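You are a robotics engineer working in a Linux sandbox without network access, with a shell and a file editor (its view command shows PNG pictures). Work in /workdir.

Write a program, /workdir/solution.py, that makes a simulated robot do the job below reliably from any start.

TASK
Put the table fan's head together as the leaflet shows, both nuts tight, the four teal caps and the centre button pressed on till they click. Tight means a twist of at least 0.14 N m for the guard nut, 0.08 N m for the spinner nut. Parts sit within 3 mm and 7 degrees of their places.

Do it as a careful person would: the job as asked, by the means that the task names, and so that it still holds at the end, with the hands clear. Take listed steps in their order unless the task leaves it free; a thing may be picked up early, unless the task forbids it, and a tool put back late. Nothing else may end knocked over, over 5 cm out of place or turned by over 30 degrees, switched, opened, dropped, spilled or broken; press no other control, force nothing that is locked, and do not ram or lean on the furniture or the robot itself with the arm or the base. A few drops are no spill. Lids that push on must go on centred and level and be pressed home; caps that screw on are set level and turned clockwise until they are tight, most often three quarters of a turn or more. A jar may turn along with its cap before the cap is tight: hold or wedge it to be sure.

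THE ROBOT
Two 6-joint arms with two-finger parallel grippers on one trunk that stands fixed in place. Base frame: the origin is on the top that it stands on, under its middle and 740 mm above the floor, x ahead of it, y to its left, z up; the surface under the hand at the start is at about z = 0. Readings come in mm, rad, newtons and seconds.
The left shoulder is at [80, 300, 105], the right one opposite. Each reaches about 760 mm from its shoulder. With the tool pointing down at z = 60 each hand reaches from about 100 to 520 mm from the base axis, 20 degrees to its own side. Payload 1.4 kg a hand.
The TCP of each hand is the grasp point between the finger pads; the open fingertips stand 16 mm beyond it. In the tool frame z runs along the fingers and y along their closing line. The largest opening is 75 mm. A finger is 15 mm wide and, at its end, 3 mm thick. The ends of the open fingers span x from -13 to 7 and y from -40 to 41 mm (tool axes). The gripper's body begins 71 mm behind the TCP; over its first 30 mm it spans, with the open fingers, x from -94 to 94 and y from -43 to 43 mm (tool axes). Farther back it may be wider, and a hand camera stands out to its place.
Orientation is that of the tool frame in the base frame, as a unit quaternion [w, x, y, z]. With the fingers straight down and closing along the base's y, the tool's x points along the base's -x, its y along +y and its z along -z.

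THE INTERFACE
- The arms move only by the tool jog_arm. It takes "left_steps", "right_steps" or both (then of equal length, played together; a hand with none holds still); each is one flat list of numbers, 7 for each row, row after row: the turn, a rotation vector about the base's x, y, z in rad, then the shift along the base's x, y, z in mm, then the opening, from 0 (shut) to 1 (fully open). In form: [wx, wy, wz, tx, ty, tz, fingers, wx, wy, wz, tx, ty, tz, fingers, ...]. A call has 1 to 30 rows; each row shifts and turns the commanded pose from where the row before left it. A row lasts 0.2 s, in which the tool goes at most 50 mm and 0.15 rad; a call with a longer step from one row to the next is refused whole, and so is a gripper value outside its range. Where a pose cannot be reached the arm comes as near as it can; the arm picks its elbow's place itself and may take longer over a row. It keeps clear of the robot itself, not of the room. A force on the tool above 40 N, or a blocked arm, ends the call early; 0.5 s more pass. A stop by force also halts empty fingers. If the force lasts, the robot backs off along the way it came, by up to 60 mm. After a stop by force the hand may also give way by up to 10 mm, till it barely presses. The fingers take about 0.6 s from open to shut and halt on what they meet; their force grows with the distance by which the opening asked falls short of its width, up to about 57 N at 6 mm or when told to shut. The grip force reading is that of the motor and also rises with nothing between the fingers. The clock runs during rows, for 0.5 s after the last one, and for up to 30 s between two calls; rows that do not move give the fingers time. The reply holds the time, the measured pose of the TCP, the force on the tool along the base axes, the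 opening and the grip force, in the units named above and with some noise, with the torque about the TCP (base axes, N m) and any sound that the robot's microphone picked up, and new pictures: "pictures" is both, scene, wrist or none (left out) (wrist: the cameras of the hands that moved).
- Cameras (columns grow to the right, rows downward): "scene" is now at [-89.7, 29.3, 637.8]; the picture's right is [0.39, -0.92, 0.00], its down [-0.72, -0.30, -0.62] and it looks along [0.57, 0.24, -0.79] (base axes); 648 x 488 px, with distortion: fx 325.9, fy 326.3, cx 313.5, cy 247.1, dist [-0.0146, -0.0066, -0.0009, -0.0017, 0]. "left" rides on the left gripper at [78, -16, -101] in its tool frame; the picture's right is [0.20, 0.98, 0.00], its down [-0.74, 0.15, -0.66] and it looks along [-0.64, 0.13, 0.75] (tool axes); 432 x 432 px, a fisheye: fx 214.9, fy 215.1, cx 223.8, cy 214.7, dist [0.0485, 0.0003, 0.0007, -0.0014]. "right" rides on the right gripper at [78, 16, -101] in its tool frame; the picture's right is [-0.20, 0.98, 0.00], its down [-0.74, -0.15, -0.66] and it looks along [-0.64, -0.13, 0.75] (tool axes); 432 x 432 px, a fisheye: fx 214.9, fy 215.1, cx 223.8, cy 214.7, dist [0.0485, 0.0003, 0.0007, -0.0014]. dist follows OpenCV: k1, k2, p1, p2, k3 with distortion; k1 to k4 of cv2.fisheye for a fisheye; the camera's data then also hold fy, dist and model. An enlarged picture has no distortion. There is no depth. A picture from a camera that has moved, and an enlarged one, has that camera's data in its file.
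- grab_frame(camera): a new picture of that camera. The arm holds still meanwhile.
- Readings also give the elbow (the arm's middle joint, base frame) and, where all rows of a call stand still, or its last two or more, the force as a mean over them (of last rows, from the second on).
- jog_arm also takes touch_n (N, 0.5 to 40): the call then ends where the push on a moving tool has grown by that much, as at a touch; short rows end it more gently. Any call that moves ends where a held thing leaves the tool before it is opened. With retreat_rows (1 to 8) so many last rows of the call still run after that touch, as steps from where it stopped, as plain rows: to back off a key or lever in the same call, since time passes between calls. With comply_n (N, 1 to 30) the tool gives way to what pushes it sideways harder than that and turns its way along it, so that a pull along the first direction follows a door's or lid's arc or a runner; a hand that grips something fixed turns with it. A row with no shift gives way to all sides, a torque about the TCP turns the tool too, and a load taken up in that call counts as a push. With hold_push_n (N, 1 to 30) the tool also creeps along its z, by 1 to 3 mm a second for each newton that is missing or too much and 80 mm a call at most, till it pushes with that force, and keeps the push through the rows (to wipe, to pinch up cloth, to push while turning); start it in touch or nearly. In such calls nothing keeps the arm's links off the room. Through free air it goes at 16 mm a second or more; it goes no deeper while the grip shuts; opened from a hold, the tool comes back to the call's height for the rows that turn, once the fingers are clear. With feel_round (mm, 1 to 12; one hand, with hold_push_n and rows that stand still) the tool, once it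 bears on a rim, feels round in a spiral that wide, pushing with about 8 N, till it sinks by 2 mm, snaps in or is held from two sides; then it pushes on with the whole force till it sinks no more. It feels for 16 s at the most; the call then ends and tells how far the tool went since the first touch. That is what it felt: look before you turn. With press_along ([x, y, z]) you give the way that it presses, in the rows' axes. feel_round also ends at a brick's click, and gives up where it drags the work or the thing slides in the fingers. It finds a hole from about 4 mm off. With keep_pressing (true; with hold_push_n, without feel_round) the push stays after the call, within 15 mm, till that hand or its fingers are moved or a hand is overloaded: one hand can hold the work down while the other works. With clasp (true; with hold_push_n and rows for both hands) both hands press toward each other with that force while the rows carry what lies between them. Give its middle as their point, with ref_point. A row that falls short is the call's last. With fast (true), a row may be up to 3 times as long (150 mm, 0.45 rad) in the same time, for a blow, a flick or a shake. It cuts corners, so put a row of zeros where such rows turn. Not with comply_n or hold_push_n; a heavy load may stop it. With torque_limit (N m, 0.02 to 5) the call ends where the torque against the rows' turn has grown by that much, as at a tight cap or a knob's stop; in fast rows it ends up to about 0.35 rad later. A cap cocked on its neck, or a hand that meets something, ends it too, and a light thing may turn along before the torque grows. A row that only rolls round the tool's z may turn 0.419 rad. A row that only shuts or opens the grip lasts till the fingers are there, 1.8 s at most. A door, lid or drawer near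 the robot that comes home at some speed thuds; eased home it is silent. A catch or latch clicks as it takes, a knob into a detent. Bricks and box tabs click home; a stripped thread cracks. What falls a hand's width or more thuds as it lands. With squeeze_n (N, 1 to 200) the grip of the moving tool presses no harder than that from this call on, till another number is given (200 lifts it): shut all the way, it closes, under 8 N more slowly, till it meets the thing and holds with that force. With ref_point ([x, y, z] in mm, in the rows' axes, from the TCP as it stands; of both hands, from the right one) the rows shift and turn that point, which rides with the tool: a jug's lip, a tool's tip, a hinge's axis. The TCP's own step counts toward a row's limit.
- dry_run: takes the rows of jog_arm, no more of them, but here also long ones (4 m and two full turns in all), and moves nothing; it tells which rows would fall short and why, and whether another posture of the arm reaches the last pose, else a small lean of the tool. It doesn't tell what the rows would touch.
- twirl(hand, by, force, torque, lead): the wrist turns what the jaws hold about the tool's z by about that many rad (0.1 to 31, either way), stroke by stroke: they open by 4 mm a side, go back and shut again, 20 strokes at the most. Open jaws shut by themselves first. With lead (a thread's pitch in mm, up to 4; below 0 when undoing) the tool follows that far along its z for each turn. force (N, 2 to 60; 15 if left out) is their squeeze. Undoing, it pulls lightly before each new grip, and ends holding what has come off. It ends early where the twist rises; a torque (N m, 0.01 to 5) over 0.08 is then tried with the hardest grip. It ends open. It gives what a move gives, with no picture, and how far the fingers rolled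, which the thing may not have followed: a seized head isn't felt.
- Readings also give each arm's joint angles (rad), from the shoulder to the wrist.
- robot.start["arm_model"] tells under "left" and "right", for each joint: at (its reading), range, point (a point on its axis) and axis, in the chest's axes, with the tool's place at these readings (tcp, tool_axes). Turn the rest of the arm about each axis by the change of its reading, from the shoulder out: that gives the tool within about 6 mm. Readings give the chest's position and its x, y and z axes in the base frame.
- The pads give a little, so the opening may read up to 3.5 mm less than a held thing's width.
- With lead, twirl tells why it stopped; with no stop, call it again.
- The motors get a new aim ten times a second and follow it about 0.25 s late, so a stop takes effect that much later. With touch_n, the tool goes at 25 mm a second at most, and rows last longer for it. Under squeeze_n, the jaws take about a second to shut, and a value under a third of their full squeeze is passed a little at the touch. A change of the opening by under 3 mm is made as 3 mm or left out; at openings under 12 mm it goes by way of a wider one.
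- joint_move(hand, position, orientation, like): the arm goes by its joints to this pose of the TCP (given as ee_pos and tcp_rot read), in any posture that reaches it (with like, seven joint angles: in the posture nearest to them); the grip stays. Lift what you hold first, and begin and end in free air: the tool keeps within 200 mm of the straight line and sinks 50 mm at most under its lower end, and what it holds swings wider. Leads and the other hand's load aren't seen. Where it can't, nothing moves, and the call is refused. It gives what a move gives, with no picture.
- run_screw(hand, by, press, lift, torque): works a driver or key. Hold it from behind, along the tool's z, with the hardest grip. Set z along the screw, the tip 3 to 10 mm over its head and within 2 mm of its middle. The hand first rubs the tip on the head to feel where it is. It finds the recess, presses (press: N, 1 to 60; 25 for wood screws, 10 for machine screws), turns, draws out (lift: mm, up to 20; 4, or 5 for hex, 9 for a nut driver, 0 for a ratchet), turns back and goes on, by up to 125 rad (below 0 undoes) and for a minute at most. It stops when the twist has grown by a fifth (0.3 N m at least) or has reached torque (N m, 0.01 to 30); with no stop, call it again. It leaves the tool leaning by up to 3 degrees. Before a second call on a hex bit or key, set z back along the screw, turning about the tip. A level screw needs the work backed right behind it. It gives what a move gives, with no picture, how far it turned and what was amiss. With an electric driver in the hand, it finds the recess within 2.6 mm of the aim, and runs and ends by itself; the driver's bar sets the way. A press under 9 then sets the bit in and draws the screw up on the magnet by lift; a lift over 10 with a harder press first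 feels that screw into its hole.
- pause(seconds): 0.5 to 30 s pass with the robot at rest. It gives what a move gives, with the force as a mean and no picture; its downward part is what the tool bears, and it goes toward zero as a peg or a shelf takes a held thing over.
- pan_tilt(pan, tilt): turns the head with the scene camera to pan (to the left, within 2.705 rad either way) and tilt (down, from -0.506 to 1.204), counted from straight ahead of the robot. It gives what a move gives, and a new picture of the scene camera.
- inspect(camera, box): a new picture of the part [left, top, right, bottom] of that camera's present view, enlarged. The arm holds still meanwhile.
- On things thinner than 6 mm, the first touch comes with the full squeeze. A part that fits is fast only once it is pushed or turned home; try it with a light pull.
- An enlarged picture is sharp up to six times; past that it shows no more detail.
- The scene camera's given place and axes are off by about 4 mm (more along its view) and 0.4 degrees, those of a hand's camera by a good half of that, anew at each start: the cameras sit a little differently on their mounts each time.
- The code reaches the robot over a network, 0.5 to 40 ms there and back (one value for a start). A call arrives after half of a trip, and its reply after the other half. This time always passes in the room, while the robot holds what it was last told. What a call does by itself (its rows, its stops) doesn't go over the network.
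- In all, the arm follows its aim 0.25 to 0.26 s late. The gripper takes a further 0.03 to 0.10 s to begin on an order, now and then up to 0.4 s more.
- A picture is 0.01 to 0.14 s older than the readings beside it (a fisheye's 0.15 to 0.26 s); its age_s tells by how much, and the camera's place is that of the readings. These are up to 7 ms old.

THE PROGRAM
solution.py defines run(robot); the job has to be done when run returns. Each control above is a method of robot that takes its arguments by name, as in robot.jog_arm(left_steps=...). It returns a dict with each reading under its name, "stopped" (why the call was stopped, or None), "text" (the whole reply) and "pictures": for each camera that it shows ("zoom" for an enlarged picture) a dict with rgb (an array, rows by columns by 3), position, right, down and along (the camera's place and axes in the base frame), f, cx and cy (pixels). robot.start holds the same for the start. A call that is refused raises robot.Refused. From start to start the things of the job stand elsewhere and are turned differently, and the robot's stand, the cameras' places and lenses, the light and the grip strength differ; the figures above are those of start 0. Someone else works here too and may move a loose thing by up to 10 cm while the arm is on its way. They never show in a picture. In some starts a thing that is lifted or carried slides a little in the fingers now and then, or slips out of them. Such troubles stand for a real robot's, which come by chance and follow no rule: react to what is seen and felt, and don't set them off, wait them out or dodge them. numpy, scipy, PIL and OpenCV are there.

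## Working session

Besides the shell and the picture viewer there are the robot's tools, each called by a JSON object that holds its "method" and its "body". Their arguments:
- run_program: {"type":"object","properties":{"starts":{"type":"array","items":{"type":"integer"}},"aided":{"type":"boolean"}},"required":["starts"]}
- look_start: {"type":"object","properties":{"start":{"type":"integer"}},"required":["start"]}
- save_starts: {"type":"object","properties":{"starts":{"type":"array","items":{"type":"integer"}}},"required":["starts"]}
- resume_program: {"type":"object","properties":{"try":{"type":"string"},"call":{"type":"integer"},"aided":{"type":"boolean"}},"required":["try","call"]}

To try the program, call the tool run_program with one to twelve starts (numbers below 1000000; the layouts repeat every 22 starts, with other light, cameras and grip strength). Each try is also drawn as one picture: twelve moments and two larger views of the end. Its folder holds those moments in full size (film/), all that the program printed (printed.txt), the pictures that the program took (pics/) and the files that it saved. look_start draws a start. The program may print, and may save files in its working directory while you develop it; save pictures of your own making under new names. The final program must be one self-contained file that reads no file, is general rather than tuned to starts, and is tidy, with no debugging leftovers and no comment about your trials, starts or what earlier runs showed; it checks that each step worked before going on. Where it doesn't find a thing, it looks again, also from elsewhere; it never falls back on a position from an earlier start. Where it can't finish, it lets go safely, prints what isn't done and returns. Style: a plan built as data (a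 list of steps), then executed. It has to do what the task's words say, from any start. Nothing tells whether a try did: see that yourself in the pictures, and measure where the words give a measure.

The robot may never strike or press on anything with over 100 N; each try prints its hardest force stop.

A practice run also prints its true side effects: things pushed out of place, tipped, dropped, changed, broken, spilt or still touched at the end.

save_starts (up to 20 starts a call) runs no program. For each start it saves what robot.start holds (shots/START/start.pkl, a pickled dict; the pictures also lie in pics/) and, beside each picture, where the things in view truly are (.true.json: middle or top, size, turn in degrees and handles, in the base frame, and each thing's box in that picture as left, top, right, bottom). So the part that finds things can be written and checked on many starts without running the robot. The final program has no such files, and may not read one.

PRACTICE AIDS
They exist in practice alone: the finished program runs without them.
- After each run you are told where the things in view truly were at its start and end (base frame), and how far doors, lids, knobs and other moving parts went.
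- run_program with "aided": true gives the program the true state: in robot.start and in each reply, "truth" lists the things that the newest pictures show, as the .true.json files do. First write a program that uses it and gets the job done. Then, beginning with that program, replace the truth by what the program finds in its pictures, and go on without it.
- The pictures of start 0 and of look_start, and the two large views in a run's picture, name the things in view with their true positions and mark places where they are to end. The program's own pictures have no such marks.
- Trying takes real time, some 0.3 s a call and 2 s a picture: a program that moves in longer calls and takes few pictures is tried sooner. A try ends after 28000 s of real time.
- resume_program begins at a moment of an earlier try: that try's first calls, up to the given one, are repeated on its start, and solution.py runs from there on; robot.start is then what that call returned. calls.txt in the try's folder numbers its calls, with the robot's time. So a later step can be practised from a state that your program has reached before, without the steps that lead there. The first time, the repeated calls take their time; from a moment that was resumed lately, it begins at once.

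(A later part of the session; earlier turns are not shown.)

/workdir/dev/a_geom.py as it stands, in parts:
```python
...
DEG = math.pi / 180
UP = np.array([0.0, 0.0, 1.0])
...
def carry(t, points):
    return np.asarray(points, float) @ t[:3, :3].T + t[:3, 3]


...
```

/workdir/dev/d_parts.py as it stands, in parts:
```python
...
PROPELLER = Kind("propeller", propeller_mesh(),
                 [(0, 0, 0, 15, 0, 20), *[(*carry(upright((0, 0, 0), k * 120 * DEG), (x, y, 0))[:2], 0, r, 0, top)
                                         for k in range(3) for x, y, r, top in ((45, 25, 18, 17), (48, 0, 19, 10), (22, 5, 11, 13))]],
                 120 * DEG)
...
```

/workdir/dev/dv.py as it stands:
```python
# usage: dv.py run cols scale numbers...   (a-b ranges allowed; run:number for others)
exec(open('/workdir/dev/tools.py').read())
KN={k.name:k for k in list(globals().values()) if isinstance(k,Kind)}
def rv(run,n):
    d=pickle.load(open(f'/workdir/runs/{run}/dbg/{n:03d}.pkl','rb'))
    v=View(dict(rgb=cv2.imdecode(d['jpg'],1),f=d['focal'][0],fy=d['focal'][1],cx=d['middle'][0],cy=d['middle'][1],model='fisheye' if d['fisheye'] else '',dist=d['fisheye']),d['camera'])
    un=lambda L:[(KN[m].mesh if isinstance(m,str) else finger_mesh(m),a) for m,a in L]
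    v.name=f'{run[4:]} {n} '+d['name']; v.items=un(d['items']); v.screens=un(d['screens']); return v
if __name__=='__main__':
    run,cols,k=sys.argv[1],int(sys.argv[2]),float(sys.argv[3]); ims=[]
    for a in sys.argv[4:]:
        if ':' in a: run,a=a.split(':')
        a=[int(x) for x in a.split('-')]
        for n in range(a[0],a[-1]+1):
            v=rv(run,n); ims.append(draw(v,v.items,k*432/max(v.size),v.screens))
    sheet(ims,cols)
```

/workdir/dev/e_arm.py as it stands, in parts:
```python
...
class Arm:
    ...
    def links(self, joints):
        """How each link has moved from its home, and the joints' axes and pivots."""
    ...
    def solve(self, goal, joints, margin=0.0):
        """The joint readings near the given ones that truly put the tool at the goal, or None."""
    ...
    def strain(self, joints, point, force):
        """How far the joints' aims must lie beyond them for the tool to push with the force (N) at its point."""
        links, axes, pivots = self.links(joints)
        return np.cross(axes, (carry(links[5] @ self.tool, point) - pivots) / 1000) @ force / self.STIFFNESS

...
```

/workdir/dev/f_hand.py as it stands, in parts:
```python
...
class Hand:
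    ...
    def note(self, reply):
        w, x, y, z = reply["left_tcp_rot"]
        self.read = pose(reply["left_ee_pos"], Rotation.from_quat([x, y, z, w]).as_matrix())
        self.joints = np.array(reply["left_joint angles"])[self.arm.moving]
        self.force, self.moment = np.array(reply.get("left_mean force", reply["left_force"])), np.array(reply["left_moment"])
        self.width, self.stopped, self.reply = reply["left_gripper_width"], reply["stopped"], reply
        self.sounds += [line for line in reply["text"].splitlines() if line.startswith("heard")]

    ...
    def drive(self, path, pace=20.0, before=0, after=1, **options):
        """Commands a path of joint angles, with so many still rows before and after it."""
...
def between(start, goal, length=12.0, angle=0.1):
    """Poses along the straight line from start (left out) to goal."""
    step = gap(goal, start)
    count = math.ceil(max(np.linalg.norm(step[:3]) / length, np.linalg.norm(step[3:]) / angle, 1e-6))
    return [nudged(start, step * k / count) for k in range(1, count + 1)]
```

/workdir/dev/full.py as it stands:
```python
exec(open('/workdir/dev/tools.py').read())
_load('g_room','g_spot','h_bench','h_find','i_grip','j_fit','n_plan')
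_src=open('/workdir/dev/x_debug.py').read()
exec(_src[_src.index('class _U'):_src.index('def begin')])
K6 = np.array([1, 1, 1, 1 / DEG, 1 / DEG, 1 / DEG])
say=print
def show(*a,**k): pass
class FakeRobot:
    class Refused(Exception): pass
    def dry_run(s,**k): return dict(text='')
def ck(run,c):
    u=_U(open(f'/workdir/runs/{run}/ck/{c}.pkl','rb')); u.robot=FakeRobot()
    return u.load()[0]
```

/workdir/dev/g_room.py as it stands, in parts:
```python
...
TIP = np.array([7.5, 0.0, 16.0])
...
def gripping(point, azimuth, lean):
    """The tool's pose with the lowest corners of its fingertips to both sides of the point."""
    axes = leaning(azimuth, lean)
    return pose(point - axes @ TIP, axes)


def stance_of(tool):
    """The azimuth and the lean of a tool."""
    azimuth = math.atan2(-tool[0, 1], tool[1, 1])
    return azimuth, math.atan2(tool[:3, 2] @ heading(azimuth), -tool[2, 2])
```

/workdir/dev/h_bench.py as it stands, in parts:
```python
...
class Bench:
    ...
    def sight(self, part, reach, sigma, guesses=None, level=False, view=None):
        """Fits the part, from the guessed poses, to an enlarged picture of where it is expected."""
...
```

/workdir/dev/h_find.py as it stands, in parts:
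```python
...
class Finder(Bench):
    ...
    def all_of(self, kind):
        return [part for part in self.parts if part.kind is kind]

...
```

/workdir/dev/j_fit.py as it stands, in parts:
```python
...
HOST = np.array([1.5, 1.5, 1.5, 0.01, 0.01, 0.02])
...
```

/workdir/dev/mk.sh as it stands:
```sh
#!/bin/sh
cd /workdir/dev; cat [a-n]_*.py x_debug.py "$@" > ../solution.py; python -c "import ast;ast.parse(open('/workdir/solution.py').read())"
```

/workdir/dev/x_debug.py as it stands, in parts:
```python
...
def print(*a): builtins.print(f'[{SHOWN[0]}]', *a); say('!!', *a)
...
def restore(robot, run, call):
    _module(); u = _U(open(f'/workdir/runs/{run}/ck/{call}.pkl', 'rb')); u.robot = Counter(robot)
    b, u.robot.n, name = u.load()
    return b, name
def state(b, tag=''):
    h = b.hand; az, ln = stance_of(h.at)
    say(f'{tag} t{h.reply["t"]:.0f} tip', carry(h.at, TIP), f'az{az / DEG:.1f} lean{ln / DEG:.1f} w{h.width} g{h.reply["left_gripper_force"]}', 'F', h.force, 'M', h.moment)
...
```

```bash
cd /workdir/runs; for s in 1 4 8 9 12 18 19; do echo "--- $s"; awk '/== start the spinner/{p=1} /== tighten the spinner/{p=0} p' 038_start$s/log.txt | grep -E 'entered|started|pulled|!!' | cut -c1-140; done; cd ../dev; python dv.py 038_start2 3 1 156 157 158
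```

```text
--- 1
[158]  entered t607 tip [504.31 102.78 125.56] az20.6 lean30.4 w24.4 g25.6 F [0.73 -0.67 3.82] M [-0.04 -0.03 0.04]
[160]  started t611 tip [504.37 103.59 125.31] az-79.4 lean29.8 w24.4 g25.3 F [-1.50 0.70 2.10] M [-0.06 -0.12 0.04]
[160]  pulled t613 tip [504.26 102.59 126.22] az-79.6 lean29.8 w24.4 g25.5 F [-1.52 0.63 -3.10] M [-0.04 -0.13 0.03]
--- 4
[177]  entered t684 tip [488.44 83.08 125.62] az18.2 lean30.1 w24.5 g26.9 F [1.34 -0.58 3.03] M [0.17 0.12 -0.01]
[179]  started t688 tip [488.65 83.16 125.50] az-82.5 lean30.6 w24.5 g26.7 F [-0.90 -1.00 1.30] M [-0.04 0.01 -0.02]
[179]  pulled t690 tip [489.81 83.96 127.04] az-82.6 lean30.7 w24.5 g26.7 F [-2.00 0.18 -4.57] M [0.08 -0.18 0.01]
--- 8
[161]  entered t664 tip [512.04 93.49 128.65] az20.4 lean30.8 w24.0 g27.1 F [1.21 -0.45 2.83] M [0.12 0.10 0.00]
[163]  started t668 tip [511.59 92.86 128.01] az-73.4 lean30.3 w24.0 g27.2 F [0.40 -1.00 2.30] M [0.00 0.00 0.03]
[163]  pulled t671 tip [512.10 91.51 129.26] az-73.7 lean29.9 w24.3 g27.3 F [-1.75 0.13 -3.01] M [0.05 -0.21 -0.02]
--- 9
[172]  entered t651 tip [502.93 98.54 124.93] az20.8 lean30.0 w24.8 g26.9 F [-0.99 1.19 -0.44] M [-0.06 -0.02 -0.04]
[174]  started t656 tip [503.61 100.21 125.24] az-80.0 lean30.0 w24.8 g26.5 F [2.80 -1.20 2.90] M [0.07 -0.10 0.06]
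[174]  pulled t658 tip [504.54 99.27 126.48] az-80.4 lean29.7 w24.8 g27.3 F [-0.42 0.08 -2.25] M [-0.03 -0.20 0.02]
--- 12
[192]  entered t729 tip [502.87 105.02 126.65] az20.3 lean29.6 w24.3 g26.5 F [-0.91 0.81 0.98] M [-0.13 -0.12 -0.04]
[194]  started t734 tip [502.56 102.84 126.73] az-80.1 lean29.3 w24.3 g26.1 F [-1.80 -0.80 0.50] M [0.01 -0.01 -0.04]
[194]  pulled t736 tip [508.53 98.30 129.86] az-79.2 lean29.7 w24.3 g26.8 F [-1.69 0.61 -0.38] M [-0.04 -0.08 0.06]
--- 18
[144]  entered t548 tip [500.35 96.64 125.97] az20.1 lean30.2 w24.5 g25.9 F [1.57 -0.59 3.62] M [0.10 0.06 0.02]
[146]  started t552 tip [501.51 97.51 125.22] az-80.7 lean30.1 w24.5 g29.1 F [-2.90 0.00 0.70] M [0.00 -0.15 0.03]
[146]  pulled t554 tip [501.41 97.20 126.74] az-81.0 lean30.5 w24.5 g28.7 F [0.69 -0.17 -1.11] M [-0.09 0.19 -0.01]
--- 19
[163] !! start the spinner nut: a pose is out of reach
[176]  entered t694 tip [500.40 111.70 131.94] az21.2 lean46.6 w23.8 g27.1 F [-0.01 0.23 2.21] M [-0.01 -0.03 0.01]
[182]  entered t717 tip [499.24 109.36 130.93] az21.0 lean47.2 w23.6 g26.5 F [0.76 -0.38 2.33] M [0.04 -0.04 0.03]
[184]  started t721 tip [497.02 104.59 130.60] az-80.2 lean47.8 w23.6 g26.1 F [-1.10 -1.10 2.40] M [-0.08 0.01 0.04]
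[184]  pulled t724 tip [497.38 103.08 131.98] az-81.3 lean47.5 w23.6 g26.3 F [-2.61 0.17 -3.16] M [-0.12 -0.18 -0.01]
```

View /workdir/pics/m.png

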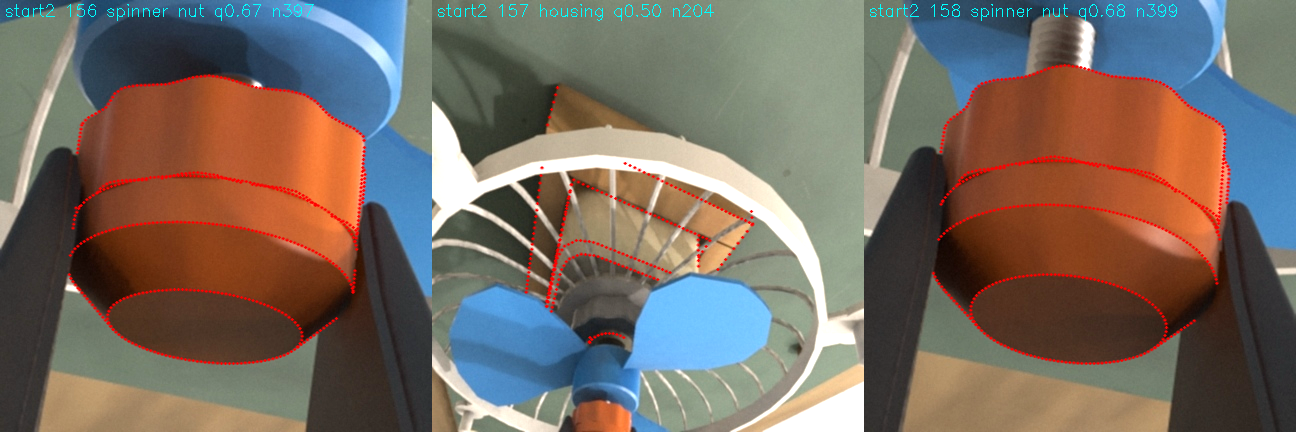

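```bash
cd /workdir/runs; ls 038_start2/film; sed -n '466,490p' 038_start2/calls.txt | tr '\n' ';'
```

```text
00_0s.png
01_35s.png
02_56s.png
03_88s.png
04_126s.png
05_163s.png
06_231s.png
07_294s.png
08_416s.png
09_573s.png
10_637s.png
11_735s.png
466 606.9 s jog_arm;467 609.4 s jog_arm;468 609.5 s inspect;469 609.5 s inspect;470 613.1 s jog_arm;471 614.1 s pause;472 615.1 s pause;473 616.2 s jog_arm;474 616.3 s dry_run;475 616.4 s dry_run;476 619.5 s jog_arm;477 620.5 s pause;478 621.5 s pause;479 621.6 s inspect;480 621.7 s inspect;481 626.0 s jog_arm;482 627.9 s jog_arm;483 629.8 s jog_arm;484 631.4 s jog_arm;485 632.9 s jog_arm;486 633.0 s inspect;487 633.0 s inspect;488 634.8 s pause;489 635.7 s jog_arm;490 636.7 s dry_run;
```

```bash
cd /workdir/dev; cat > x6.py <<'E'

def run(robot):
    b, step = restore(robot, '038_start2', 470)
    r = robot.pause(seconds=0.5)
    builtins.print(r['text'])
    r = robot.pan_tilt(pan=0.2, tilt=0.75)
    robot.inspect(camera='scene', box=[230, 140, 430, 290])
    robot.grab_frame(camera='left')
E
sh mk.sh x6.py
```

```text
(no output)
```

{"method": "resume_program", "body": {"try": "038_start2", "call": 470}}

```text
start 2: the program ran to its end; ended at 615 s after 4 calls; force stops 0; side effects: fan spinner is still touched; picture: runs/039_start2/film.png
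truly, at the start (base frame, mm): rear guard middle [775.0, 83.0, 35.0], turned 180.0 degrees; shaft spacer middle [535.0, 260.0, 24.0], turned -180.0 degrees; fan propeller middle [641.0, 278.0, 21.0], turned 159.0 degrees; front guard middle [260.0, 83.0, 32.0], turned 180.0 degrees; guard nut middle [476.0, 197.0, 17.0], turned 100.0 degrees; spinner nut middle [403.0, 124.0, 20.0], turned 87.0 degrees; guard cap middle [323.0, 265.0, 18.0], turned -54.0 degrees; guard cap middle [473.0, 275.0, 18.0], turned 95.0 degrees; guard cap middle [356.0, 242.0, 18.0], turned 107.0 degrees; guard cap middle [316.0, 203.0, 18.0], turned -9.0 degrees; centre button middle [234.0, 271.0, 18.0], turned 124.0 degrees; fan head leaflet middle [439.0, -161.0, 133.0], turned -174.0 degrees; fan job board middle [510.0, 145.0, 21.0], turned 180.0 degrees; fan housing middle [510.0, 100.0, 69.0], turned 180.0 degrees
truly, at the end (base frame, mm): rear guard middle [510.0, 100.0, 97.0], turned -179.0 degrees; shaft spacer middle [510.0, 100.0, 93.0], turned 162.0 degrees; fan propeller middle [510.0, 106.0, 108.0], turned 139.0 degrees; front guard middle [260.0, 83.0, 32.0], turned 180.0 degrees; guard nut middle [510.0, 100.0, 82.0], turned 4.0 degrees; spinner nut middle [510.0, 100.0, 133.0], turned 55.0 degrees; guard cap middle [323.0, 265.0, 18.0], turned -54.0 degrees; guard cap middle [473.0, 275.0, 18.0], turned 95.0 degrees; guard cap middle [356.0, 242.0, 18.0], turned 107.0 degrees; guard cap middle [316.0, 203.0, 18.0], turned -9.0 degrees; centre button middle [234.0, 271.0, 18.0], turned 124.0 degrees; fan housing middle [510.0, 100.0, 69.0], turned 179.0 degrees; fan job board middle [510.0, 145.0, 21.0], turned 180.0 degrees; fan head leaflet middle [439.0, -161.0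, 133.0], turned -174.0 degrees
t: 614.1
left_ee_pos: [515.5, 106.0, 139.5]
left_tcp_rot: [0.196, 0.593, 0.76, -0.181]
left_force: [2.2, -1.3, 6.9]
left_mean force: [2.44, -0.26, 5.47]
left_moment: [0.02, 0.24, -0.02]
left_gripper_width: 24.8
left_gripper_force: 29.0
left_joint angles: [0.314, 0.897, 0.0, 0.478, 1.499, 1.096, -0.946]
left_elbow: [274.9, 230.0, 269.9]
right_ee_pos: [306.7, -297.0, 125.1]
right_tcp_rot: [-0.011, 0.0, 1.0, 0.002]
right_force: [-0.3, -0.8, -0.1]
right_mean force: [-0.01, 0.07, -0.22]
right_moment: [0.03, 0.01, -0.01]
right_gripper_width: 74.9
right_gripper_force: 0.1
right_joint angles: [0.009, 0.091, 0.0, 1.735, 1.339, 1.567, 0.009]
right_elbow: [104.0, -300.1, 368.0]
chest position: [0.2, 0.0, 105.0]
chest axes: [[1.0, 0.0, 0.0001], [0.0, 1.0, 0.0], [-0.0001, 0.0, 1.0]]
head pan, tilt: [0.323, 0.848]
```

```bash
cd /workdir/dev; cat > x6.py <<'E'

def run(robot):
    builtins.print(robot.start['text'][:420])
    for k in range(3):
        r = robot.pause(seconds=0.5)
        builtins.print(r['left_ee_pos'], r['left_joint angles'], r['left_force'])
E
sh mk.sh x6.py
```

```text
(no output)
```

{"method": "resume_program", "body": {"try": "038_start2", "call": 470}}

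```text
start 2: the program ran to its end; ended at 616 s after 3 calls; force stops 0; side effects: fan spinner is still touched; picture: runs/040_start2/film.png
truly, at the start (base frame, mm): rear guard middle [775.0, 83.0, 35.0], turned 180.0 degrees; shaft spacer middle [535.0, 260.0, 24.0], turned -180.0 degrees; fan propeller middle [641.0, 278.0, 21.0], turned 159.0 degrees; front guard middle [260.0, 83.0, 32.0], turned 180.0 degrees; guard nut middle [476.0, 197.0, 17.0], turned 100.0 degrees; spinner nut middle [403.0, 124.0, 20.0], turned 87.0 degrees; guard cap middle [323.0, 265.0, 18.0], turned -54.0 degrees; guard cap middle [473.0, 275.0, 18.0], turned 95.0 degrees; guard cap middle [356.0, 242.0, 18.0], turned 107.0 degrees; guard cap middle [316.0, 203.0, 18.0], turned -9.0 degrees; centre button middle [234.0, 271.0, 18.0], turned 124.0 degrees; fan head leaflet middle [439.0, -161.0, 133.0], turned -174.0 degrees; fan job board middle [510.0, 145.0, 21.0], turned 180.0 degrees; fan housing middle [510.0, 100.0, 69.0], turned 180.0 degrees
truly, at the end (base frame, mm): rear guard middle [510.0, 100.0, 97.0], turned -179.0 degrees; shaft spacer middle [510.0, 100.0, 93.0], turned 162.0 degrees; fan propeller middle [510.0, 106.0, 108.0], turned 139.0 degrees; front guard middle [260.0, 83.0, 32.0], turned 180.0 degrees; guard nut middle [510.0, 100.0, 82.0], turned 4.0 degrees; spinner nut middle [510.0, 100.0, 133.0], turned 55.0 degrees; guard cap middle [323.0, 265.0, 18.0], turned -54.0 degrees; guard cap middle [473.0, 275.0, 18.0], turned 95.0 degrees; guard cap middle [356.0, 242.0, 18.0], turned 107.0 degrees; guard cap middle [316.0, 203.0, 18.0], turned -9.0 degrees; centre button middle [234.0, 271.0, 18.0], turned 124.0 degrees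; fan housing middle [510.0, 100.0, 69.0], turned 179.0 degrees; fan job board middle [510.0, 145.0, 21.0], turned 180.0 degrees; fan head leaflet middle [439.0, -161.0, 133.0], turned -174.0 degrees
t: 613.1
left_ee_pos: [503.9, 109.6, 118.8]
left_tcp_rot: [0.152, 0.587, 0.771, -0.195]
left_force: [1.6, -0.8, 2.9]
left_moment: [0.04, -0.01, -0.03]
left_gripper_width: 24.8
left_gripper_force: 29.1
left_joint angles: [0.314, 0.932, 0.0, 0.49, 1.548, 1.1, -0.946]
left_elbow: [281.0, 228.1, 262.1]
right_ee_pos: [306.7, -297.0, 125.1]
right_tcp_rot: [-0.011, 0.0, 1.0, 0.002]
right_force: [0.9, 0.3, 0.3]
right_moment:
[515.5, 106.0, 139.5] [0.314, 0.897, 0.0, 0.478, 1.499, 1.096, -0.946] [2.3, -1.3, 6.8]
[515.5, 106.0, 139.5] [0.312, 0.897, 0.0, 0.48, 1.499, 1.096, -0.946] [0.6, -0.7, 6.9]
[515.6, 106.0, 139.5] [0.312, 0.897, 0.0, 0.48, 1.497, 1.094, -0.946] [1.8, 0.1, 5.9]
```

```bash
cd /workdir/dev; cat > x6.py <<'E'

def run(robot):
    b, step = restore(robot, '038_start2', 470); h = b.hand
    h.note(robot.pause(seconds=0.5)); state(b, 'rest'); builtins.print(h.tip, h.joints, h.aim)
    point = np.array([522.7, 91.7, 125.6])
    for end in (-50, -73, -60, -73):
        az = stance_of(h.at)[0]
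        poses = [gripping(point, a, 30 * DEG) for a in np.linspace(az, end * DEG, 5)[1:]]
        try:
            path = [b.arm.solve(p, b.arm.home) for p in poses]
            path = [j + b.arm.strain(j, TIP, -3 * UP) for j in path]
            h.drive(path, 20.0)
        except Exception as e: builtins.print(e); continue
        builtins.print(end, h.tip, h.joints, 'aim', h.aim, path[-1], h.force, h.reply['text'].split('\n')[0:2][-1][:80])
        b.sight(b.housing, 3, HOST)
        h.note(robot.pause(seconds=0.5)); builtins.print('   ', h.tip, h.joints, h.force)
E
sh mk.sh x6.py
```

```text
(no output)
```

{"method": "resume_program", "body": {"try": "038_start2", "call": 470}}

```text
start 2: the program ran to its end; ended at 625 s after 13 calls; force stops 0; side effects: fan spinner is still touched; picture: runs/041_start2/film.png
truly, at the start (base frame, mm): rear guard middle [775.0, 83.0, 35.0], turned 180.0 degrees; shaft spacer middle [535.0, 260.0, 24.0], turned -180.0 degrees; fan propeller middle [641.0, 278.0, 21.0], turned 159.0 degrees; front guard middle [260.0, 83.0, 32.0], turned 180.0 degrees; guard nut middle [476.0, 197.0, 17.0], turned 100.0 degrees; spinner nut middle [403.0, 124.0, 20.0], turned 87.0 degrees; guard cap middle [323.0, 265.0, 18.0], turned -54.0 degrees; guard cap middle [473.0, 275.0, 18.0], turned 95.0 degrees; guard cap middle [356.0, 242.0, 18.0], turned 107.0 degrees; guard cap middle [316.0, 203.0, 18.0], turned -9.0 degrees; centre button middle [234.0, 271.0, 18.0], turned 124.0 degrees; fan head leaflet middle [439.0, -161.0, 133.0], turned -174.0 degrees; fan job board middle [510.0, 145.0, 21.0], turned 180.0 degrees; fan housing middle [510.0, 100.0, 69.0], turned 180.0 degrees
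truly, at the end (base frame, mm): rear guard middle [510.0, 100.0, 97.0], turned -179.0 degrees; shaft spacer middle [510.0, 100.0, 93.0], turned 162.0 degrees; fan propeller middle [510.0, 106.0, 108.0], turned 139.0 degrees; front guard middle [260.0, 83.0, 32.0], turned 180.0 degrees; guard nut middle [510.0, 100.0, 82.0], turned 4.0 degrees; spinner nut middle [510.0, 100.0, 133.0], turned 57.0 degrees; guard cap middle [323.0, 265.0, 18.0], turned -54.0 degrees; guard cap middle [473.0, 275.0, 18.0], turned 95.0 degrees; guard cap middle [356.0, 242.0, 18.0], turned 107.0 degrees; guard cap middle [316.0, 203.0, 18.0], turned -9.0 degrees; centre button middle [234.0, 271.0, 18.0], turned 124.0 degrees; fan housing middle [510.0, 100.0, 69.0], turned 179.0 degrees; fan job board middle [510.0, 145.0, 21.0], turned 180.0 degrees; fan head leaflet middle [439.0, -161.0, 133.0], turned -174.0 degrees
[523.45 91.17 127.00] [0.31 0.90 0.48 1.50 1.10 -0.95] [0.31 0.93 0.46 1.53 1.12 -0.95]
-50 [528.49 86.73 139.72] [0.34 0.66 0.88 1.14 1.26 -0.54] aim [0.35 0.72 0.86 1.22 1.29 -0.53] [0.35 0.72 0.86 1.22 1.29 -0.53] [-1.40 0.30 3.40] left_ee_pos: [518.5, 104.0, 148.3]
    [521.68 90.66 125.36] [0.34 0.69 0.88 1.18 1.26 -0.54] [-3.29 0.12 0.56]
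-73 [510.01 96.27 101.17] [0.32 0.96 0.45 1.57 1.11 -0.94] aim [0.32 0.93 0.46 1.53 1.12 -0.95] [0.32 0.93 0.46 1.53 1.12 -0.95] [-1.90 -0.60 0.00] left_ee_pos: [503.1, 110.2, 115.4]
    [523.06 90.96 125.39] [0.32 0.93 0.43 1.53 1.11 -0.94] [2.03 -0.38 3.87]
-60 [533.18 86.28 147.26] [0.33 0.73 0.73 1.25 1.17 -0.72] aim [0.33 0.78 0.75 1.31 1.21 -0.71] [0.33 0.78 0.75 1.31 1.21 -0.71] [-2.90 0.40 5.10] left_ee_pos: [523.8, 102.9, 156.7]
    [521.70 90.53 125.65] [0.33 0.75 0.77 1.28 1.18 -0.71] [-3.40 0.24 1.11]
-73 [510.41 95.87 102.28] [0.32 0.97 0.43 1.58 1.11 -0.94] aim [0.32 0.93 0.46 1.53 1.12 -0.95] [0.32 0.93 0.46 1.53 1.12 -0.95] [0.90 0.10 1.00] left_ee_pos: [503.5, 109.8, 116.5]
    [524.72 90.49 127.67] [0.32 0.93 0.42 1.53 1.10 -0.94] [2.43 -0.17 4.95]
```

```bash
cd /workdir/dev; python dv.py 041_start2 4 0.8 1-4; cat /workdir/runs/041_start2/calls.txt | tail -13 | tr '\n' ';'
```

```text
471 614.1 s pause;472 615.8 s jog_arm;473 615.8 s inspect;474 617.0 s pause;475 618.5 s jog_arm;476 618.5 s inspect;477 619.6 s pause;478 621.1 s jog_arm;479 621.1 s inspect;480 622.1 s pause;481 623.7 s jog_arm;482 623.7 s inspect;483 624.7 s pause;
```

View /workdir/pics/m.png

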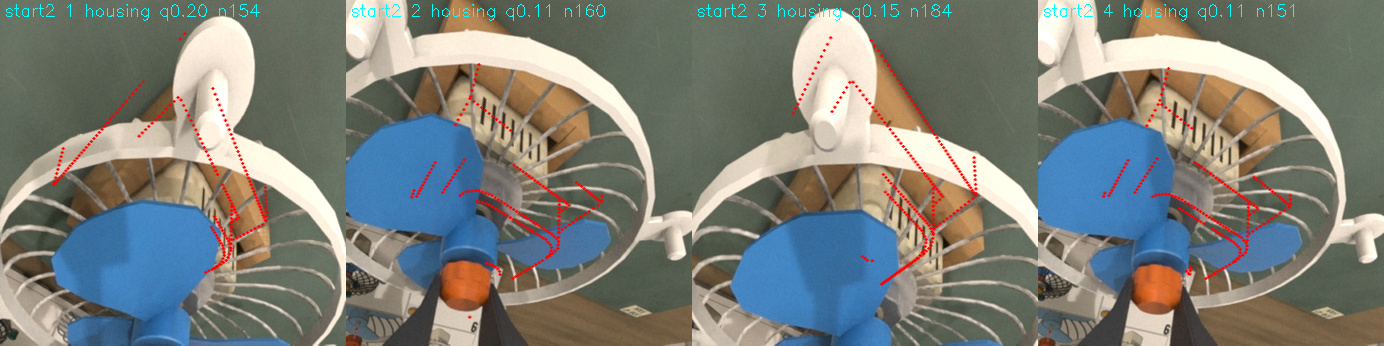

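```bash
cd /workdir/dev; cat > /tmp/a.py <<'E'
exec(open('/workdir/dev/full.py').read())
np.set_printoptions(precision=2,suppress=True,linewidth=200)
b=ck('038_start2',389); h=b.hand; p=b.all_of(PROPELLER)[0]
print(h.tip, np.array(stance_of(h.at))/DEG, p.place)
goal=gripping(p.place+28*UP,-3.93*DEG,33*DEG)
j=h.joints
for q in between(h.at,goal):
    j2=b.arm.solve(q,j); print(carry(q,TIP),j2, b.arm.solve(q,b.arm.home)); j=j if j2 is None else j2
# reach as function of elbow
for e in (0.03,0.2,0.3,0.4,0.5,0.6,0.8,1.0):
    j=np.array([0,0.9,e,0.8,1.57,0]); L=b.arm.links(j); print(e, np.linalg.norm(L[2][3]-L[2][1]))
print(b.arm.pivots)
E
python /tmp/a.py
```

```text
[655.38 258.6   61.21] [-3.81 38.32] [660.26 259.6   10.47]
[657.82 259.1   49.82] [ 0.04  1.    0.65  0.94  1.52 -0.09] [ 0.04  1.    0.65  0.94  1.52 -0.09]
[660.26 259.6   38.47] None None
0.03 513.4220045953945
0.2 516.163621144382
0.3 516.0364048857364
0.4 514.6200461876799
0.5 511.91809084739646
0.6 507.937303275884
0.8 496.1822747269422
1.0 479.472622258572
[[ 60.2 300.   64.1]
 [ 80.2 299.9 105. ]
 [195.6 299.2 342.5]
 [447.  297.7 362.7]
 [485.2 297.4 288.1]
 [445.1 297.6 253.5]]
```

```bash
cd /workdir/runs; awk '/== put the rear/{p=1} p' 038_start14/log.txt | grep -v -E ' host |no room|take the hand' | cut -c1-130 | head -75
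```

```text
[62] == put the rear guard on call 159 t142 wall193 cpu20
[62] way rear guard merit 30.6 [-12.42 52.00]
[64]  lying rear guard 0.66 412 [793.12 88.40 12.60] [7.11 -1.79 1.71 0.04 -0.01 -0.14]
[64] !! put the rear guard on: a pose is out of reach
[64] == put the rear guard on call 166 t151 wall202 cpu22
[64] way rear guard merit 29.6 [-12.43 55.00]
[66]  lying rear guard 0.65 290 [790.33 89.45 10.95] [-2.80 1.04 -1.65 0.07 0.04 0.13]
[68]  lying rear guard 0.64 483 [789.30 89.26 10.26] [-1.02 -0.19 -0.69 0.06 0.06 -0.09]
[68]  down t174 tip [724.68 153.30 45.34] az-12.4 lean55.0 w26.9 g0.0 F [0.60 1.40 0.50] M [-0.01 -0.02 0.01]
[68]  shut t174 tip [724.69 153.48 45.19] az-12.4 lean55.0 w4.7 g53.3 F [-0.62 0.14 -0.02] M [-0.02 0.02 0.00]
[69]  held 0.78 [0.05 0.52 -0.16 -0.00 -0.07 0.35] 4.7
[70]  held 0.71 [0.05 0.16 -0.11 0.07 0.06 0.10] 4.7
[71]  miss [-1.87 3.81 3.96 0.36 0.89 -0.26]
[72]  held 0.67 [0.04 0.05 -0.02 -0.01 0.00 0.05] 4.7
[73]  miss [0.09 -0.87 5.84 -0.04 -0.15 0.31]
[74]  held 0.70 [-0.00 -0.01 0.02 0.02 -0.01 0.04] 4.7
[75]  miss [0.06 -0.99 3.62 -0.02 -0.18 0.34]
[76]  held 0.70 [0.05 0.03 -0.01 -0.02 0.01 -0.03] 4.7
[77]  miss [-1.47 0.09 6.69 -0.19 -0.33 -0.22]
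[78]  held 0.69 [0.07 0.06 -0.02 0.00 0.03 0.10] 4.7
[79]  miss [-0.91 0.58 1.23 0.13 0.16 -0.12]
[80]  held 0.72 [-0.52 -0.55 0.02 -0.02 -0.00 -0.53] 4.7
[81]  miss [1.68 -1.20 11.98 -0.12 -0.46 -0.63]
[82]  held 0.63 [-1.88 -2.45 0.46 -0.15 -0.25 -1.93] 4.7
[83]  miss [3.39 -1.22 12.21 -0.83 -1.48 -1.45]
[85]  held 0.66 [4.72 0.95 7.00 -1.25 -4.92 1.36] 4.7
[86]  miss [0.39 -0.36 -1.09 -0.80 -2.96 0.76]
[87]  held 0.59 [3.08 3.60 0.82 0.23 -0.77 3.06] 4.7
[88]  miss [-1.89 0.38 -0.36 0.52 0.11 2.45]
[89]  held 0.65 [1.30 0.87 -0.02 0.08 -0.06 0.91] 4.7
[90]  miss [-2.11 1.68 2.49 0.49 0.51 0.59]
[91]  held 0.62 [0.28 -0.15 -0.12 -0.01 0.00 -0.11] 4.7
[92]  miss [1.13 1.62 4.82 0.18 -0.07 0.05]
[93]  held 0.60 [0.04 -0.05 -0.07 0.01 0.03 -0.12] 4.7
[94]  miss [-1.01 -0.72 3.93 0.06 0.18 -0.48]
[94]  entered t263 tip [456.93 170.69 110.86] az-15.7 lean49.1 w4.7 g53.1 F [-0.63 0.49 -0.42] M [0.02 0.01 -0.01]
[95]  held 0.62 [-0.06 -0.16 0.01 -0.05 0.03 -0.10] 4.7
[96]  over [-0.69 0.78 2.93]
[97]  held 0.63 [0.00 0.01 -0.06 0.01 -0.02 -0.03] 4.7
[98]  miss [1.28 -0.07 8.05 0.19 -0.50 -0.09]
[99]  held 0.62 [-0.06 0.02 -0.01 0.04 0.00 0.07] 4.7
[100]  miss [0.39 -0.33 2.78 -0.09 0.02 0.18]
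[101]  held 0.63 [-0.01 -0.01 0.01 0.01 -0.00 -0.07] 4.7
[102]  miss [-0.21 0.54 0.58 0.31 -0.09 -0.26]
[103]  held 0.61 [-0.10 -0.01 -0.00 0.01 0.03 0.03] 4.7
[104]  miss [0.10 1.09 1.25 0.09 -0.01 0.06]
[105]  held 0.61 [0.10 -0.08 -0.04 -0.04 0.01 -0.09] 4.7
[106]  miss [0.34 -0.24 2.49 -0.22 -0.09 -0.01]
[106]  entered t293 tip [458.66 170.06 110.63] az-15.4 lean49.3 w4.7 g53.2 F [-0.54 0.29 -0.37] M [0.04 -0.02 0.01]
[107]  held 0.62 [-1.15 -1.20 0.15 -0.12 0.03 -0.97] 4.7
[108]  over [0.29 -0.87 3.25]
[109]  held 0.60 [-0.12 0.18 -0.10 0.14 0.01 -0.02] 4.7
[110]  miss [-0.25 0.70 4.75 0.30 0.15 0.07]
[111]  held 0.60 [0.04 0.02 -0.09 0.01 0.02 0.03] 4.7
[112]  miss [-1.56 -0.26 2.02 -0.02 0.18 -0.11]
[113]  held 0.64 [-0.02 0.05 -0.01 -0.01 -0.01 -0.01] 4.7
[114]  miss [-0.21 0.21 1.49 0.07 -0.10 0.21]
[114]  entered t321 tip [459.39 169.83 110.31] az-14.7 lean49.6 w4.7 g52.9 F [-0.35 0.38 0.30] M [-0.04 -0.01 0.00]
[115]  held 0.63 [-0.16 -0.26 0.05 -0.12 0.02 -0.18] 4.7
[116]  over [1.28 -1.13 3.36]
[117]  held 0.60 [-0.09 -0.08 -0.07 0.07 0.02 0.04] 4.7
[118]  miss [0.97 -0.72 5.39 -0.06 -0.10 -0.23]
[119]  held 0.63 [-0.08 0.12 0.01 0.07 0.00 -0.02] 4.7
[120]  miss [-0.22 0.87 1.72 0.15 0.16 -0.04]
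[121]  held 0.61 [0.09 -0.01 -0.08 0.02 -0.00 -0.02] 4.7
[122]  miss [0.75 0.55 3.15 -0.05 -0.25 0.27]
[123]  held 0.62 [0.04 -0.01 -0.07 -0.01 0.03 0.01] 4.7
[124]  miss [1.01 -0.76 2.75 0.01 0.07 -0.04]
[125]  held 0.63 [-0.04 0.05 0.07 0.01 -0.03 0.05] 4.7
[126]  miss [-0.79 -0.71 2.83 -0.13 -0.08 -0.12]
[127]  held 0.62 [0.04 -0.03 -0.10 0.02 0.06 -0.07] 4.7
[128]  miss [0.19 0.21 2.44 0.05 0.09 -0.04]
[128]  entered t361 tip [460.17 170.51 110.49] az-14.3 lean49.6 w4.7 g53.2 F [-0.04 0.18 -0.02] M [0.00 -0.04 -0.02]
[129]  held 0.61 [-1.27 -1.35 0.12 -0.17 0.01 -1.05] 4.7
[130]  over [1.39 -0.80 3.25]
```

```bash
cd /workdir/runs; for s in 1 2 4 6 8 9 12 13 14 15 18 19; do echo "--- $s: $(awk '/== put the rear/{p=1} /== start the guard/{p=0} p' 038_start$s/log.txt | grep -E ' over| way| on rear' | sed -E 's/^\[[0-9]+\] +//; s/way rear guard merit//' | tr '\n' ' ' | cut -c1-330)"; done; grep -n -A32 'def lower' ../dev/old032/j_fit.py
```

```text
--- 1:  31.4 [-12.91 49.00] over [0.13 -0.18 0.32] on rear guard 0.65 [0.02 0.01 0.81] tilt 0.1 yaw 0.0 
--- 2:  29.7 [-14.28 55.00]  29.7 [-14.14 55.00] over [-0.46 0.66 0.24] on rear guard 0.58 [-0.24 0.83 0.78] tilt 0.2 yaw -0.5 
--- 4:  31.4 [-15.38 49.00] over [1.03 -1.05 3.35] over [0.50 -0.28 2.88] over [1.03 -0.94 3.33] over [-0.23 0.64 0.29] on rear guard 0.58 [0.34 -0.20 0.45] tilt 0.1 yaw -0.2 
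--- 6:  29.6 [-12.86 55.00] over [0.69 -0.51 2.56] over [0.46 -0.14 0.17] on rear guard 0.61 [0.22 0.08 0.69] tilt 0.2 yaw -0.5 
--- 8:  33.6 [-31.24 41.00] over [-0.31 -0.01 1.69] over [-0.37 -0.27 -0.04] on rear guard 0.70 [-0.40 -0.30 0.24] tilt 0.2 yaw 0.1 
--- 9:  31.4 [-13.43 49.00] over [-0.37 0.17 2.41] over [-0.52 0.28 1.92] over [0.17 -0.39 0.35] on rear guard 0.67 [0.14 0.09 0.28] tilt 0.1 yaw -1.8 
--- 12:  31.4 [-12.95 49.00] over [1.14 -0.56 3.29] over [1.00 -0.83 3.34] over [0.07 -1.24 3.31] over [-0.43 0.49 0.69] on rear guard 0.69 [-0.86 0.55 -0.33] tilt 0.1 yaw 0.2 
--- 13:  31.4 [-13.52 49.00] over [-0.04 -0.08 0.62] on rear guard 0.56 [0.30 -0.15 0.33] tilt 0.1 yaw 0.2 
--- 14:  30.6 [-12.42 52.00]  29.6 [-12.43 55.00] over [-0.69 0.78 2.93] over [0.29 -0.87 3.25] over [1.28 -1.13 3.36] over [1.39 -0.80 3.25] 
--- 15:  31.4 [-13.36 49.00] over [0.63 0.33 2.98] over [1.06 0.02 3.46] over [1.22 -0.05 2.90] over [0.29 -0.37 3.36] 
--- 18:  34.0 [-17.18 41.00] over [-0.50 0.41 0.10] on rear guard 0.63 [0.42 0.08 0.63] tilt 0.1 yaw -0.3 
--- 19:  31.4 [-12.60 49.00] over [-0.30 -0.29 0.22] on rear guard 0.71 [0.21 -0.45 0.82] tilt 0.2 yaw 0.2 
44:    def lower(self, seat, home, end, passed):
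45-        """Lowers the held part to a height over its seat, feeling round where it sticks; tells whether it got below passed."""
46-        hand = self.hand
47-
48-        def tool(aside=(0, 0, 0), angle=0.0):
49-            return home @ upright(end * UP + aside, angle) @ inverse(self.in_hand)
50-
51-        way = between(hand.at, tool())
52-        hand.follow(way + [tool()], 4.0, [0] * len(way) + [seat.push], after=2)
53-        for radius in (1.5, 2.5, 3.5):
54-            state(self, ' lowered')
55-            if self.height_over(seat) < passed:
56-                return True
57-            circle = [tool(radius * heading(angle), seat.keyed * radius * DEG * math.sin(1.5 * angle)) for angle in np.arange(17) * 45 * DEG]
58-            hand.follow(circle + [tool()], 8.0, [0.7 * seat.push] * 18, after=2)
59-        return self.height_over(seat) < passed
60-
61-    def set_on(self, part, seat):
62-        """Takes the part and lets it down on its seat; it stays in the fingers."""
63-        if self.held is not part:
64-            self.take(part, seat)
65-        angle = self.bring(seat)
66-        for gate, within in seat.gates[:-1]:
67-            self.line_up(seat, angle, gate + 6, within)
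68-        gate, within = seat.gates[-1]
69-        end = max(gate - 4, seat.rest)
70-        for _ in range(3):
71-            home = self.line_up(seat, angle, gate + 4.5, within)
72-            self.hand.trim()
73-            if self.lower(seat, home, end, (gate + end) / 2) and (end == seat.rest or self.lower(seat, home, seat.rest, seat.rest + 1.2)):
74-                return
75-            self.ease()
76-            self.hand.glide(home @ pose((gate + 4.5) * UP) @ inverse(self.in_hand), 6.0)
```

```bash
cd /workdir/runs; awk '/== put the rear/{p=1} p' 038_start15/log.txt | grep -v -E ' host |no room|take the hand' | cut -c1-130 | head -34
```

```text
[47] == put the rear guard on call 106 t84 wall123 cpu12
[47] way rear guard merit 31.4 [-13.36 49.00]
[49]  lying rear guard 0.70 408 [772.97 81.03 9.67] [-0.33 -0.45 -1.00 0.05 0.17 -0.29]
[51]  lying rear guard 0.66 470 [773.11 81.58 9.19] [0.14 0.55 -0.48 0.17 0.23 0.16]
[51]  down t99 tip [708.78 145.98 43.94] az-13.3 lean48.8 w28.0 g0.1 F [-1.00 -0.30 -0.50] M [-0.03 0.02 0.00]
[51]  shut t100 tip [708.90 146.17 44.04] az-13.2 lean48.8 w14.0 g58.9 F [0.52 -0.08 0.05] M [0.01 0.02 -0.03]
[53]  held 0.74 [-1.05 1.34 -4.76 0.97 4.15 -1.00] 14.0
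[55]  held 0.41 [-4.13 1.20 -7.43 1.37 6.23 1.05] 14.0
[56]  miss [-5.82 3.53 -4.90 2.06 7.15 0.78]
[56] !! put the rear guard on: the rear guard has slid in the fingers
[56] == put the rear guard on call 127 t108 wall156 cpu16
[58]  held 0.48 [8.62 3.96 2.15 -0.23 -2.12 -0.23] 14.0
[59]  miss [7.57 5.44 8.55 -0.06 -1.59 -0.01]
[61]  held 0.58 [-5.84 -0.87 -0.22 0.02 0.09 -1.31] 14.0
[62]  miss [-5.00 -1.89 4.97 0.20 -0.33 -1.82]
[63]  held 0.53 [-1.76 -2.64 -0.80 0.13 0.57 0.94] 14.0
[64]  miss [-0.98 -3.30 5.55 0.05 0.33 0.86]
[65]  held 0.53 [-0.08 -0.23 -0.62 0.07 0.46 0.44] 14.0
[66]  miss [-0.20 -1.26 1.11 0.19 0.54 0.31]
[67]  held 0.59 [-0.19 0.16 -0.40 0.05 0.27 -0.33] 14.0
[68]  miss [-1.75 0.42 10.08 0.00 0.10 -0.43]
[69]  held 0.60 [0.11 -0.12 -0.29 0.07 0.22 0.47] 14.0
[70]  miss [0.91 1.21 2.35 -0.11 0.12 0.49]
[71]  held 0.58 [0.01 -0.01 -0.11 0.02 0.07 0.00] 14.0
[72]  miss [0.95 1.20 2.21 -0.06 0.19 0.51]
[73]  held 0.57 [-0.01 0.05 -0.04 0.01 0.03 0.04] 14.0
[74]  miss [0.87 1.26 2.13 -0.05 0.23 0.56]
[75]  held 0.59 [-0.01 0.00 -0.11 0.01 0.07 0.00] 14.0
[76]  miss [0.82 1.23 2.00 -0.03 0.32 0.55]
[77]  held 0.61 [-0.21 0.17 -0.21 0.03 0.16 -0.36] 14.0
[78]  miss [-0.33 0.76 4.69 0.28 0.11 -0.20]
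[79]  held 0.59 [-0.13 -0.00 -0.45 0.09 0.29 -0.33] 14.0
[80]  miss [-0.68 -1.07 1.53 0.03 0.42 -0.65]
[81]  held 0.61 [-0.05 -0.09 -0.22 0.03 0.17 0.97] 14.0
```

```bash
cd /workdir/runs; awk '/== put the front/{p=1} p' 038_start12/log.txt | grep -v -E 'no room|take the hand' | cut -c1-140 | head -60; echo; for s in 1 4 8 9 18 19; do echo "--- $s: $(awk '/== put the front/{p=1} /== press cap/{p=0} p' 038_start$s/log.txt | grep -E ' over| way| on front|tight' | sed -E 's/^\[[0-9]+\] +//; s/way front guard merit//' | tr '\n' ' ' | cut -c1-330)"; done
```

```text
[206] == put the front guard on call 636 t942 wall1295 cpu65
[206] way front guard merit 32.8 [-80.04 33.00]
[208]  lying front guard 0.69 360 [155.78 98.81 9.93] [2.99 -1.48 -0.60 -0.62 0.12 -0.03]
[210]  lying front guard 0.70 351 [156.29 98.97 9.69] [0.50 0.16 -0.25 -0.49 0.08 0.17]
[210]  down t953 tip [156.12 98.82 47.75] az-79.8 lean33.1 w58.3 g0.1 F [-0.10 -1.70 -0.10] M [0.01 -0.01 -0.04]
[210]  shut t954 tip [157.06 99.25 47.27] az-80.3 lean33.2 w42.9 g35.5 F [-0.77 0.10 0.61] M [-0.02 -0.09 0.06]
[211]  held 0.69 [0.51 -0.11 -0.04 -0.46 0.03 -0.20] 42.9
[211]    >> ['stopped in row 6 (left hand): the held thing left the tool; the commanded pose is now the measured one']
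[211] !! put the front guard on: the arm was stopped: stopped in row 6 (left hand): the held thing left the tool
[211] == put the front guard on call 650 t959 wall1312 cpu69
[212] spot front guard 0.66 [158.00 98.00 11.00]
[214]  lying front guard 0.72 601 [157.81 98.37 10.33] [-0.19 0.37 -0.67 -0.50 0.32 1.90]
[214] way front guard merit 32.9 [-49.09 33.00]
[216]  lying front guard 0.67 355 [159.03 97.91 9.88] [1.22 -0.46 -0.46 -0.47 0.10 0.00]
[218]  lying front guard 0.74 332 [159.86 98.06 9.74] [0.83 0.16 -0.14 -0.44 0.23 0.08]
[218]  down t982 tip [159.51 98.54 46.41] az-49.2 lean32.8 w58.1 g0.1 F [0.00 -0.30 -0.40] M [0.02 0.01 0.03]
[218]  shut t983 tip [159.30 99.31 46.02] az-49.0 lean32.6 w42.4 g35.8 F [-0.01 0.00 -0.07] M [0.01 -0.01 0.03]
[219]  held 0.72 [0.11 -0.16 -0.10 -0.45 0.06 -0.14] 42.4
[220]  held 0.61 [0.28 -0.26 0.01 0.09 -0.19 -1.43] 41.9
[221]  host 0.65 [1.70 -0.77 0.40 -0.01 0.16 0.41]
[221]  miss [-3.30 -0.15 1.49 0.20 0.43 -1.30]
[222]  held 0.56 [0.14 -0.02 0.01 0.09 -0.15 -0.62] 41.9
[223]  host 0.70 [1.39 -1.20 0.19 0.02 0.13 0.03]
[223]  miss [0.91 0.01 6.08 -0.01 -0.28 -0.28]
[224]  held 0.51 [-0.13 0.07 -0.22 0.16 0.24 1.05] 41.9
[225]  host 0.68 [1.36 -1.22 0.26 0.02 0.07 0.01]
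[225]  miss [0.46 0.17 2.37 0.20 0.12 0.76]
[225]  entered t1020 tip [502.03 104.38 157.32] az-49.4 lean32.3 w41.6 g31.5 F [-1.46 0.43 -0.23] M [-0.04 -0.11 0.01]
[226]  held 0.59 [-0.02 0.21 0.07 0.18 0.03 0.60] 41.6
[227]  host 0.70 [1.50 -0.14 -0.03 0.02 0.09 0.05]
[227]  over [-0.07 -0.42 13.84]
[228]  held 0.54 [0.06 0.10 -0.03 0.19 -0.07 -0.89] 41.6
[229]  host 0.71 [1.88 -0.49 0.24 -0.01 0.08 0.13]
[229]  miss [-0.76 -0.24 6.08 0.33 -0.11 -0.92]
[230]  held 0.56 [-0.00 0.06 -0.08 0.15 -0.03 -0.74] 41.6
[231]  host 0.70 [1.33 -0.87 0.13 -0.15 0.17 -0.16]
[231]  miss [0.81 0.13 5.47 0.10 -0.28 -0.65]
[232]  held 0.57 [-0.01 -0.01 -0.03 -0.12 0.13 0.20] 41.6
[233]  host 0.69 [1.46 -0.78 0.33 0.03 0.09 0.02]
[233]  miss [-0.14 0.21 3.15 -0.21 0.28 0.07]
[233]  entered t1050 tip [502.00 104.32 157.25] az-48.7 lean33.2 w41.6 g31.4 F [0.27 0.44 0.37] M [-0.04 -0.05 -0.03]
[234]  held 0.58 [-0.24 0.35 -0.02 0.61 0.25 0.09] 41.6
[235]  host 0.66 [1.16 -1.19 0.04 -0.04 0.14 0.05]
[235]  over [0.44 0.65 13.56]
[236]  held 0.57 [-0.01 0.13 0.12 0.07 -0.02 -0.24] 41.6
[237]  host 0.68 [1.71 -0.35 0.14 0.01 0.10 -0.02]
[237]  miss [-0.08 -0.62 6.02 -0.06 -0.13 -0.58]
[238]  held 0.59 [-0.02 -0.01 -0.08 0.11 -0.01 -0.27] 41.6
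[239]  host 0.68 [1.81 -0.52 0.26 0.00 0.02 0.07]
[239]  miss [-0.56 -0.03 1.31 0.13 0.35 -0.58]
[239]  entered t1068 tip [503.80 103.22 157.17] az-48.2 lean34.0 w41.6 g34.8 F [-0.03 -0.03 1.50] M [-0.07 -0.05 0.01]
[240]  held 0.57 [-0.19 0.47 0.02 0.57 0.25 -0.17] 41.6
[241]  host 0.70 [1.22 -0.49 -0.23 0.03 0.23 -0.10]
[241]  over [2.12 -1.02 13.84]
[242]  held 0.60 [-0.02 0.00 0.10 -0.07 0.02 -0.34] 41.6
[243]  host 0.67 [1.66 -0.43 0.23 0.02 0.23 0.10]
[243]  miss [0.14 -0.67 7.04 -0.10 -0.38 -0.31]
[244]  held 0.58 [-0.11 -0.04 0.05 -0.04 0.15 -0.06] 41.6
[245]  host 0.68 [1.54 -0.45 0.27 0.11 0.11 -0.06]
[245]  miss [-0.13 0.41 1.95 0.07 0.49 0.04]

--- 1:  33.2 [-60.89 33.00] over [-0.14 0.71 -0.12] on front guard 0.57 [-0.09 0.76 0.86] tilt 0.2 yaw 0.0 
--- 4:  32.9 [-67.90 33.00] tight travel [np.float64(-2.13), np.float64(-2.13), np.float64(-1.88), np.float64(-1.31), np.float64(-1.13), np.float64(-1.17), np.float64(-1.31), np.float64(-1.64)] !! put the front guard on: no free way for the hand tight travel [np.float64(-2.16), np.float64(-2.13), np.float64(-1.88), np.float64(-1.24), n
--- 8:  33.4 [-48.01 33.00]  33.5 [-47.49 33.00] over [-0.79 0.47 0.49] on front guard 0.61 [0.01 -0.03 0.14] tilt 0.2 yaw -0.1 
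--- 9:  33.1 [-58.03 33.00] over [-0.58 0.53 0.01] on front guard 0.61 [-0.34 0.34 0.58] tilt 0.6 yaw -0.1 
--- 18:  33.3 [-60.69 33.00] over [-0.08 0.58 -0.67] on front guard 0.61 [-0.34 0.77 0.49] tilt 0.1 yaw -0.0 
--- 19:  33.3 [-48.95 33.00] over [-0.55 0.46 -0.01] on front guard 0.57 [-0.33 0.21 0.35] tilt 0.1 yaw -0.1 
```

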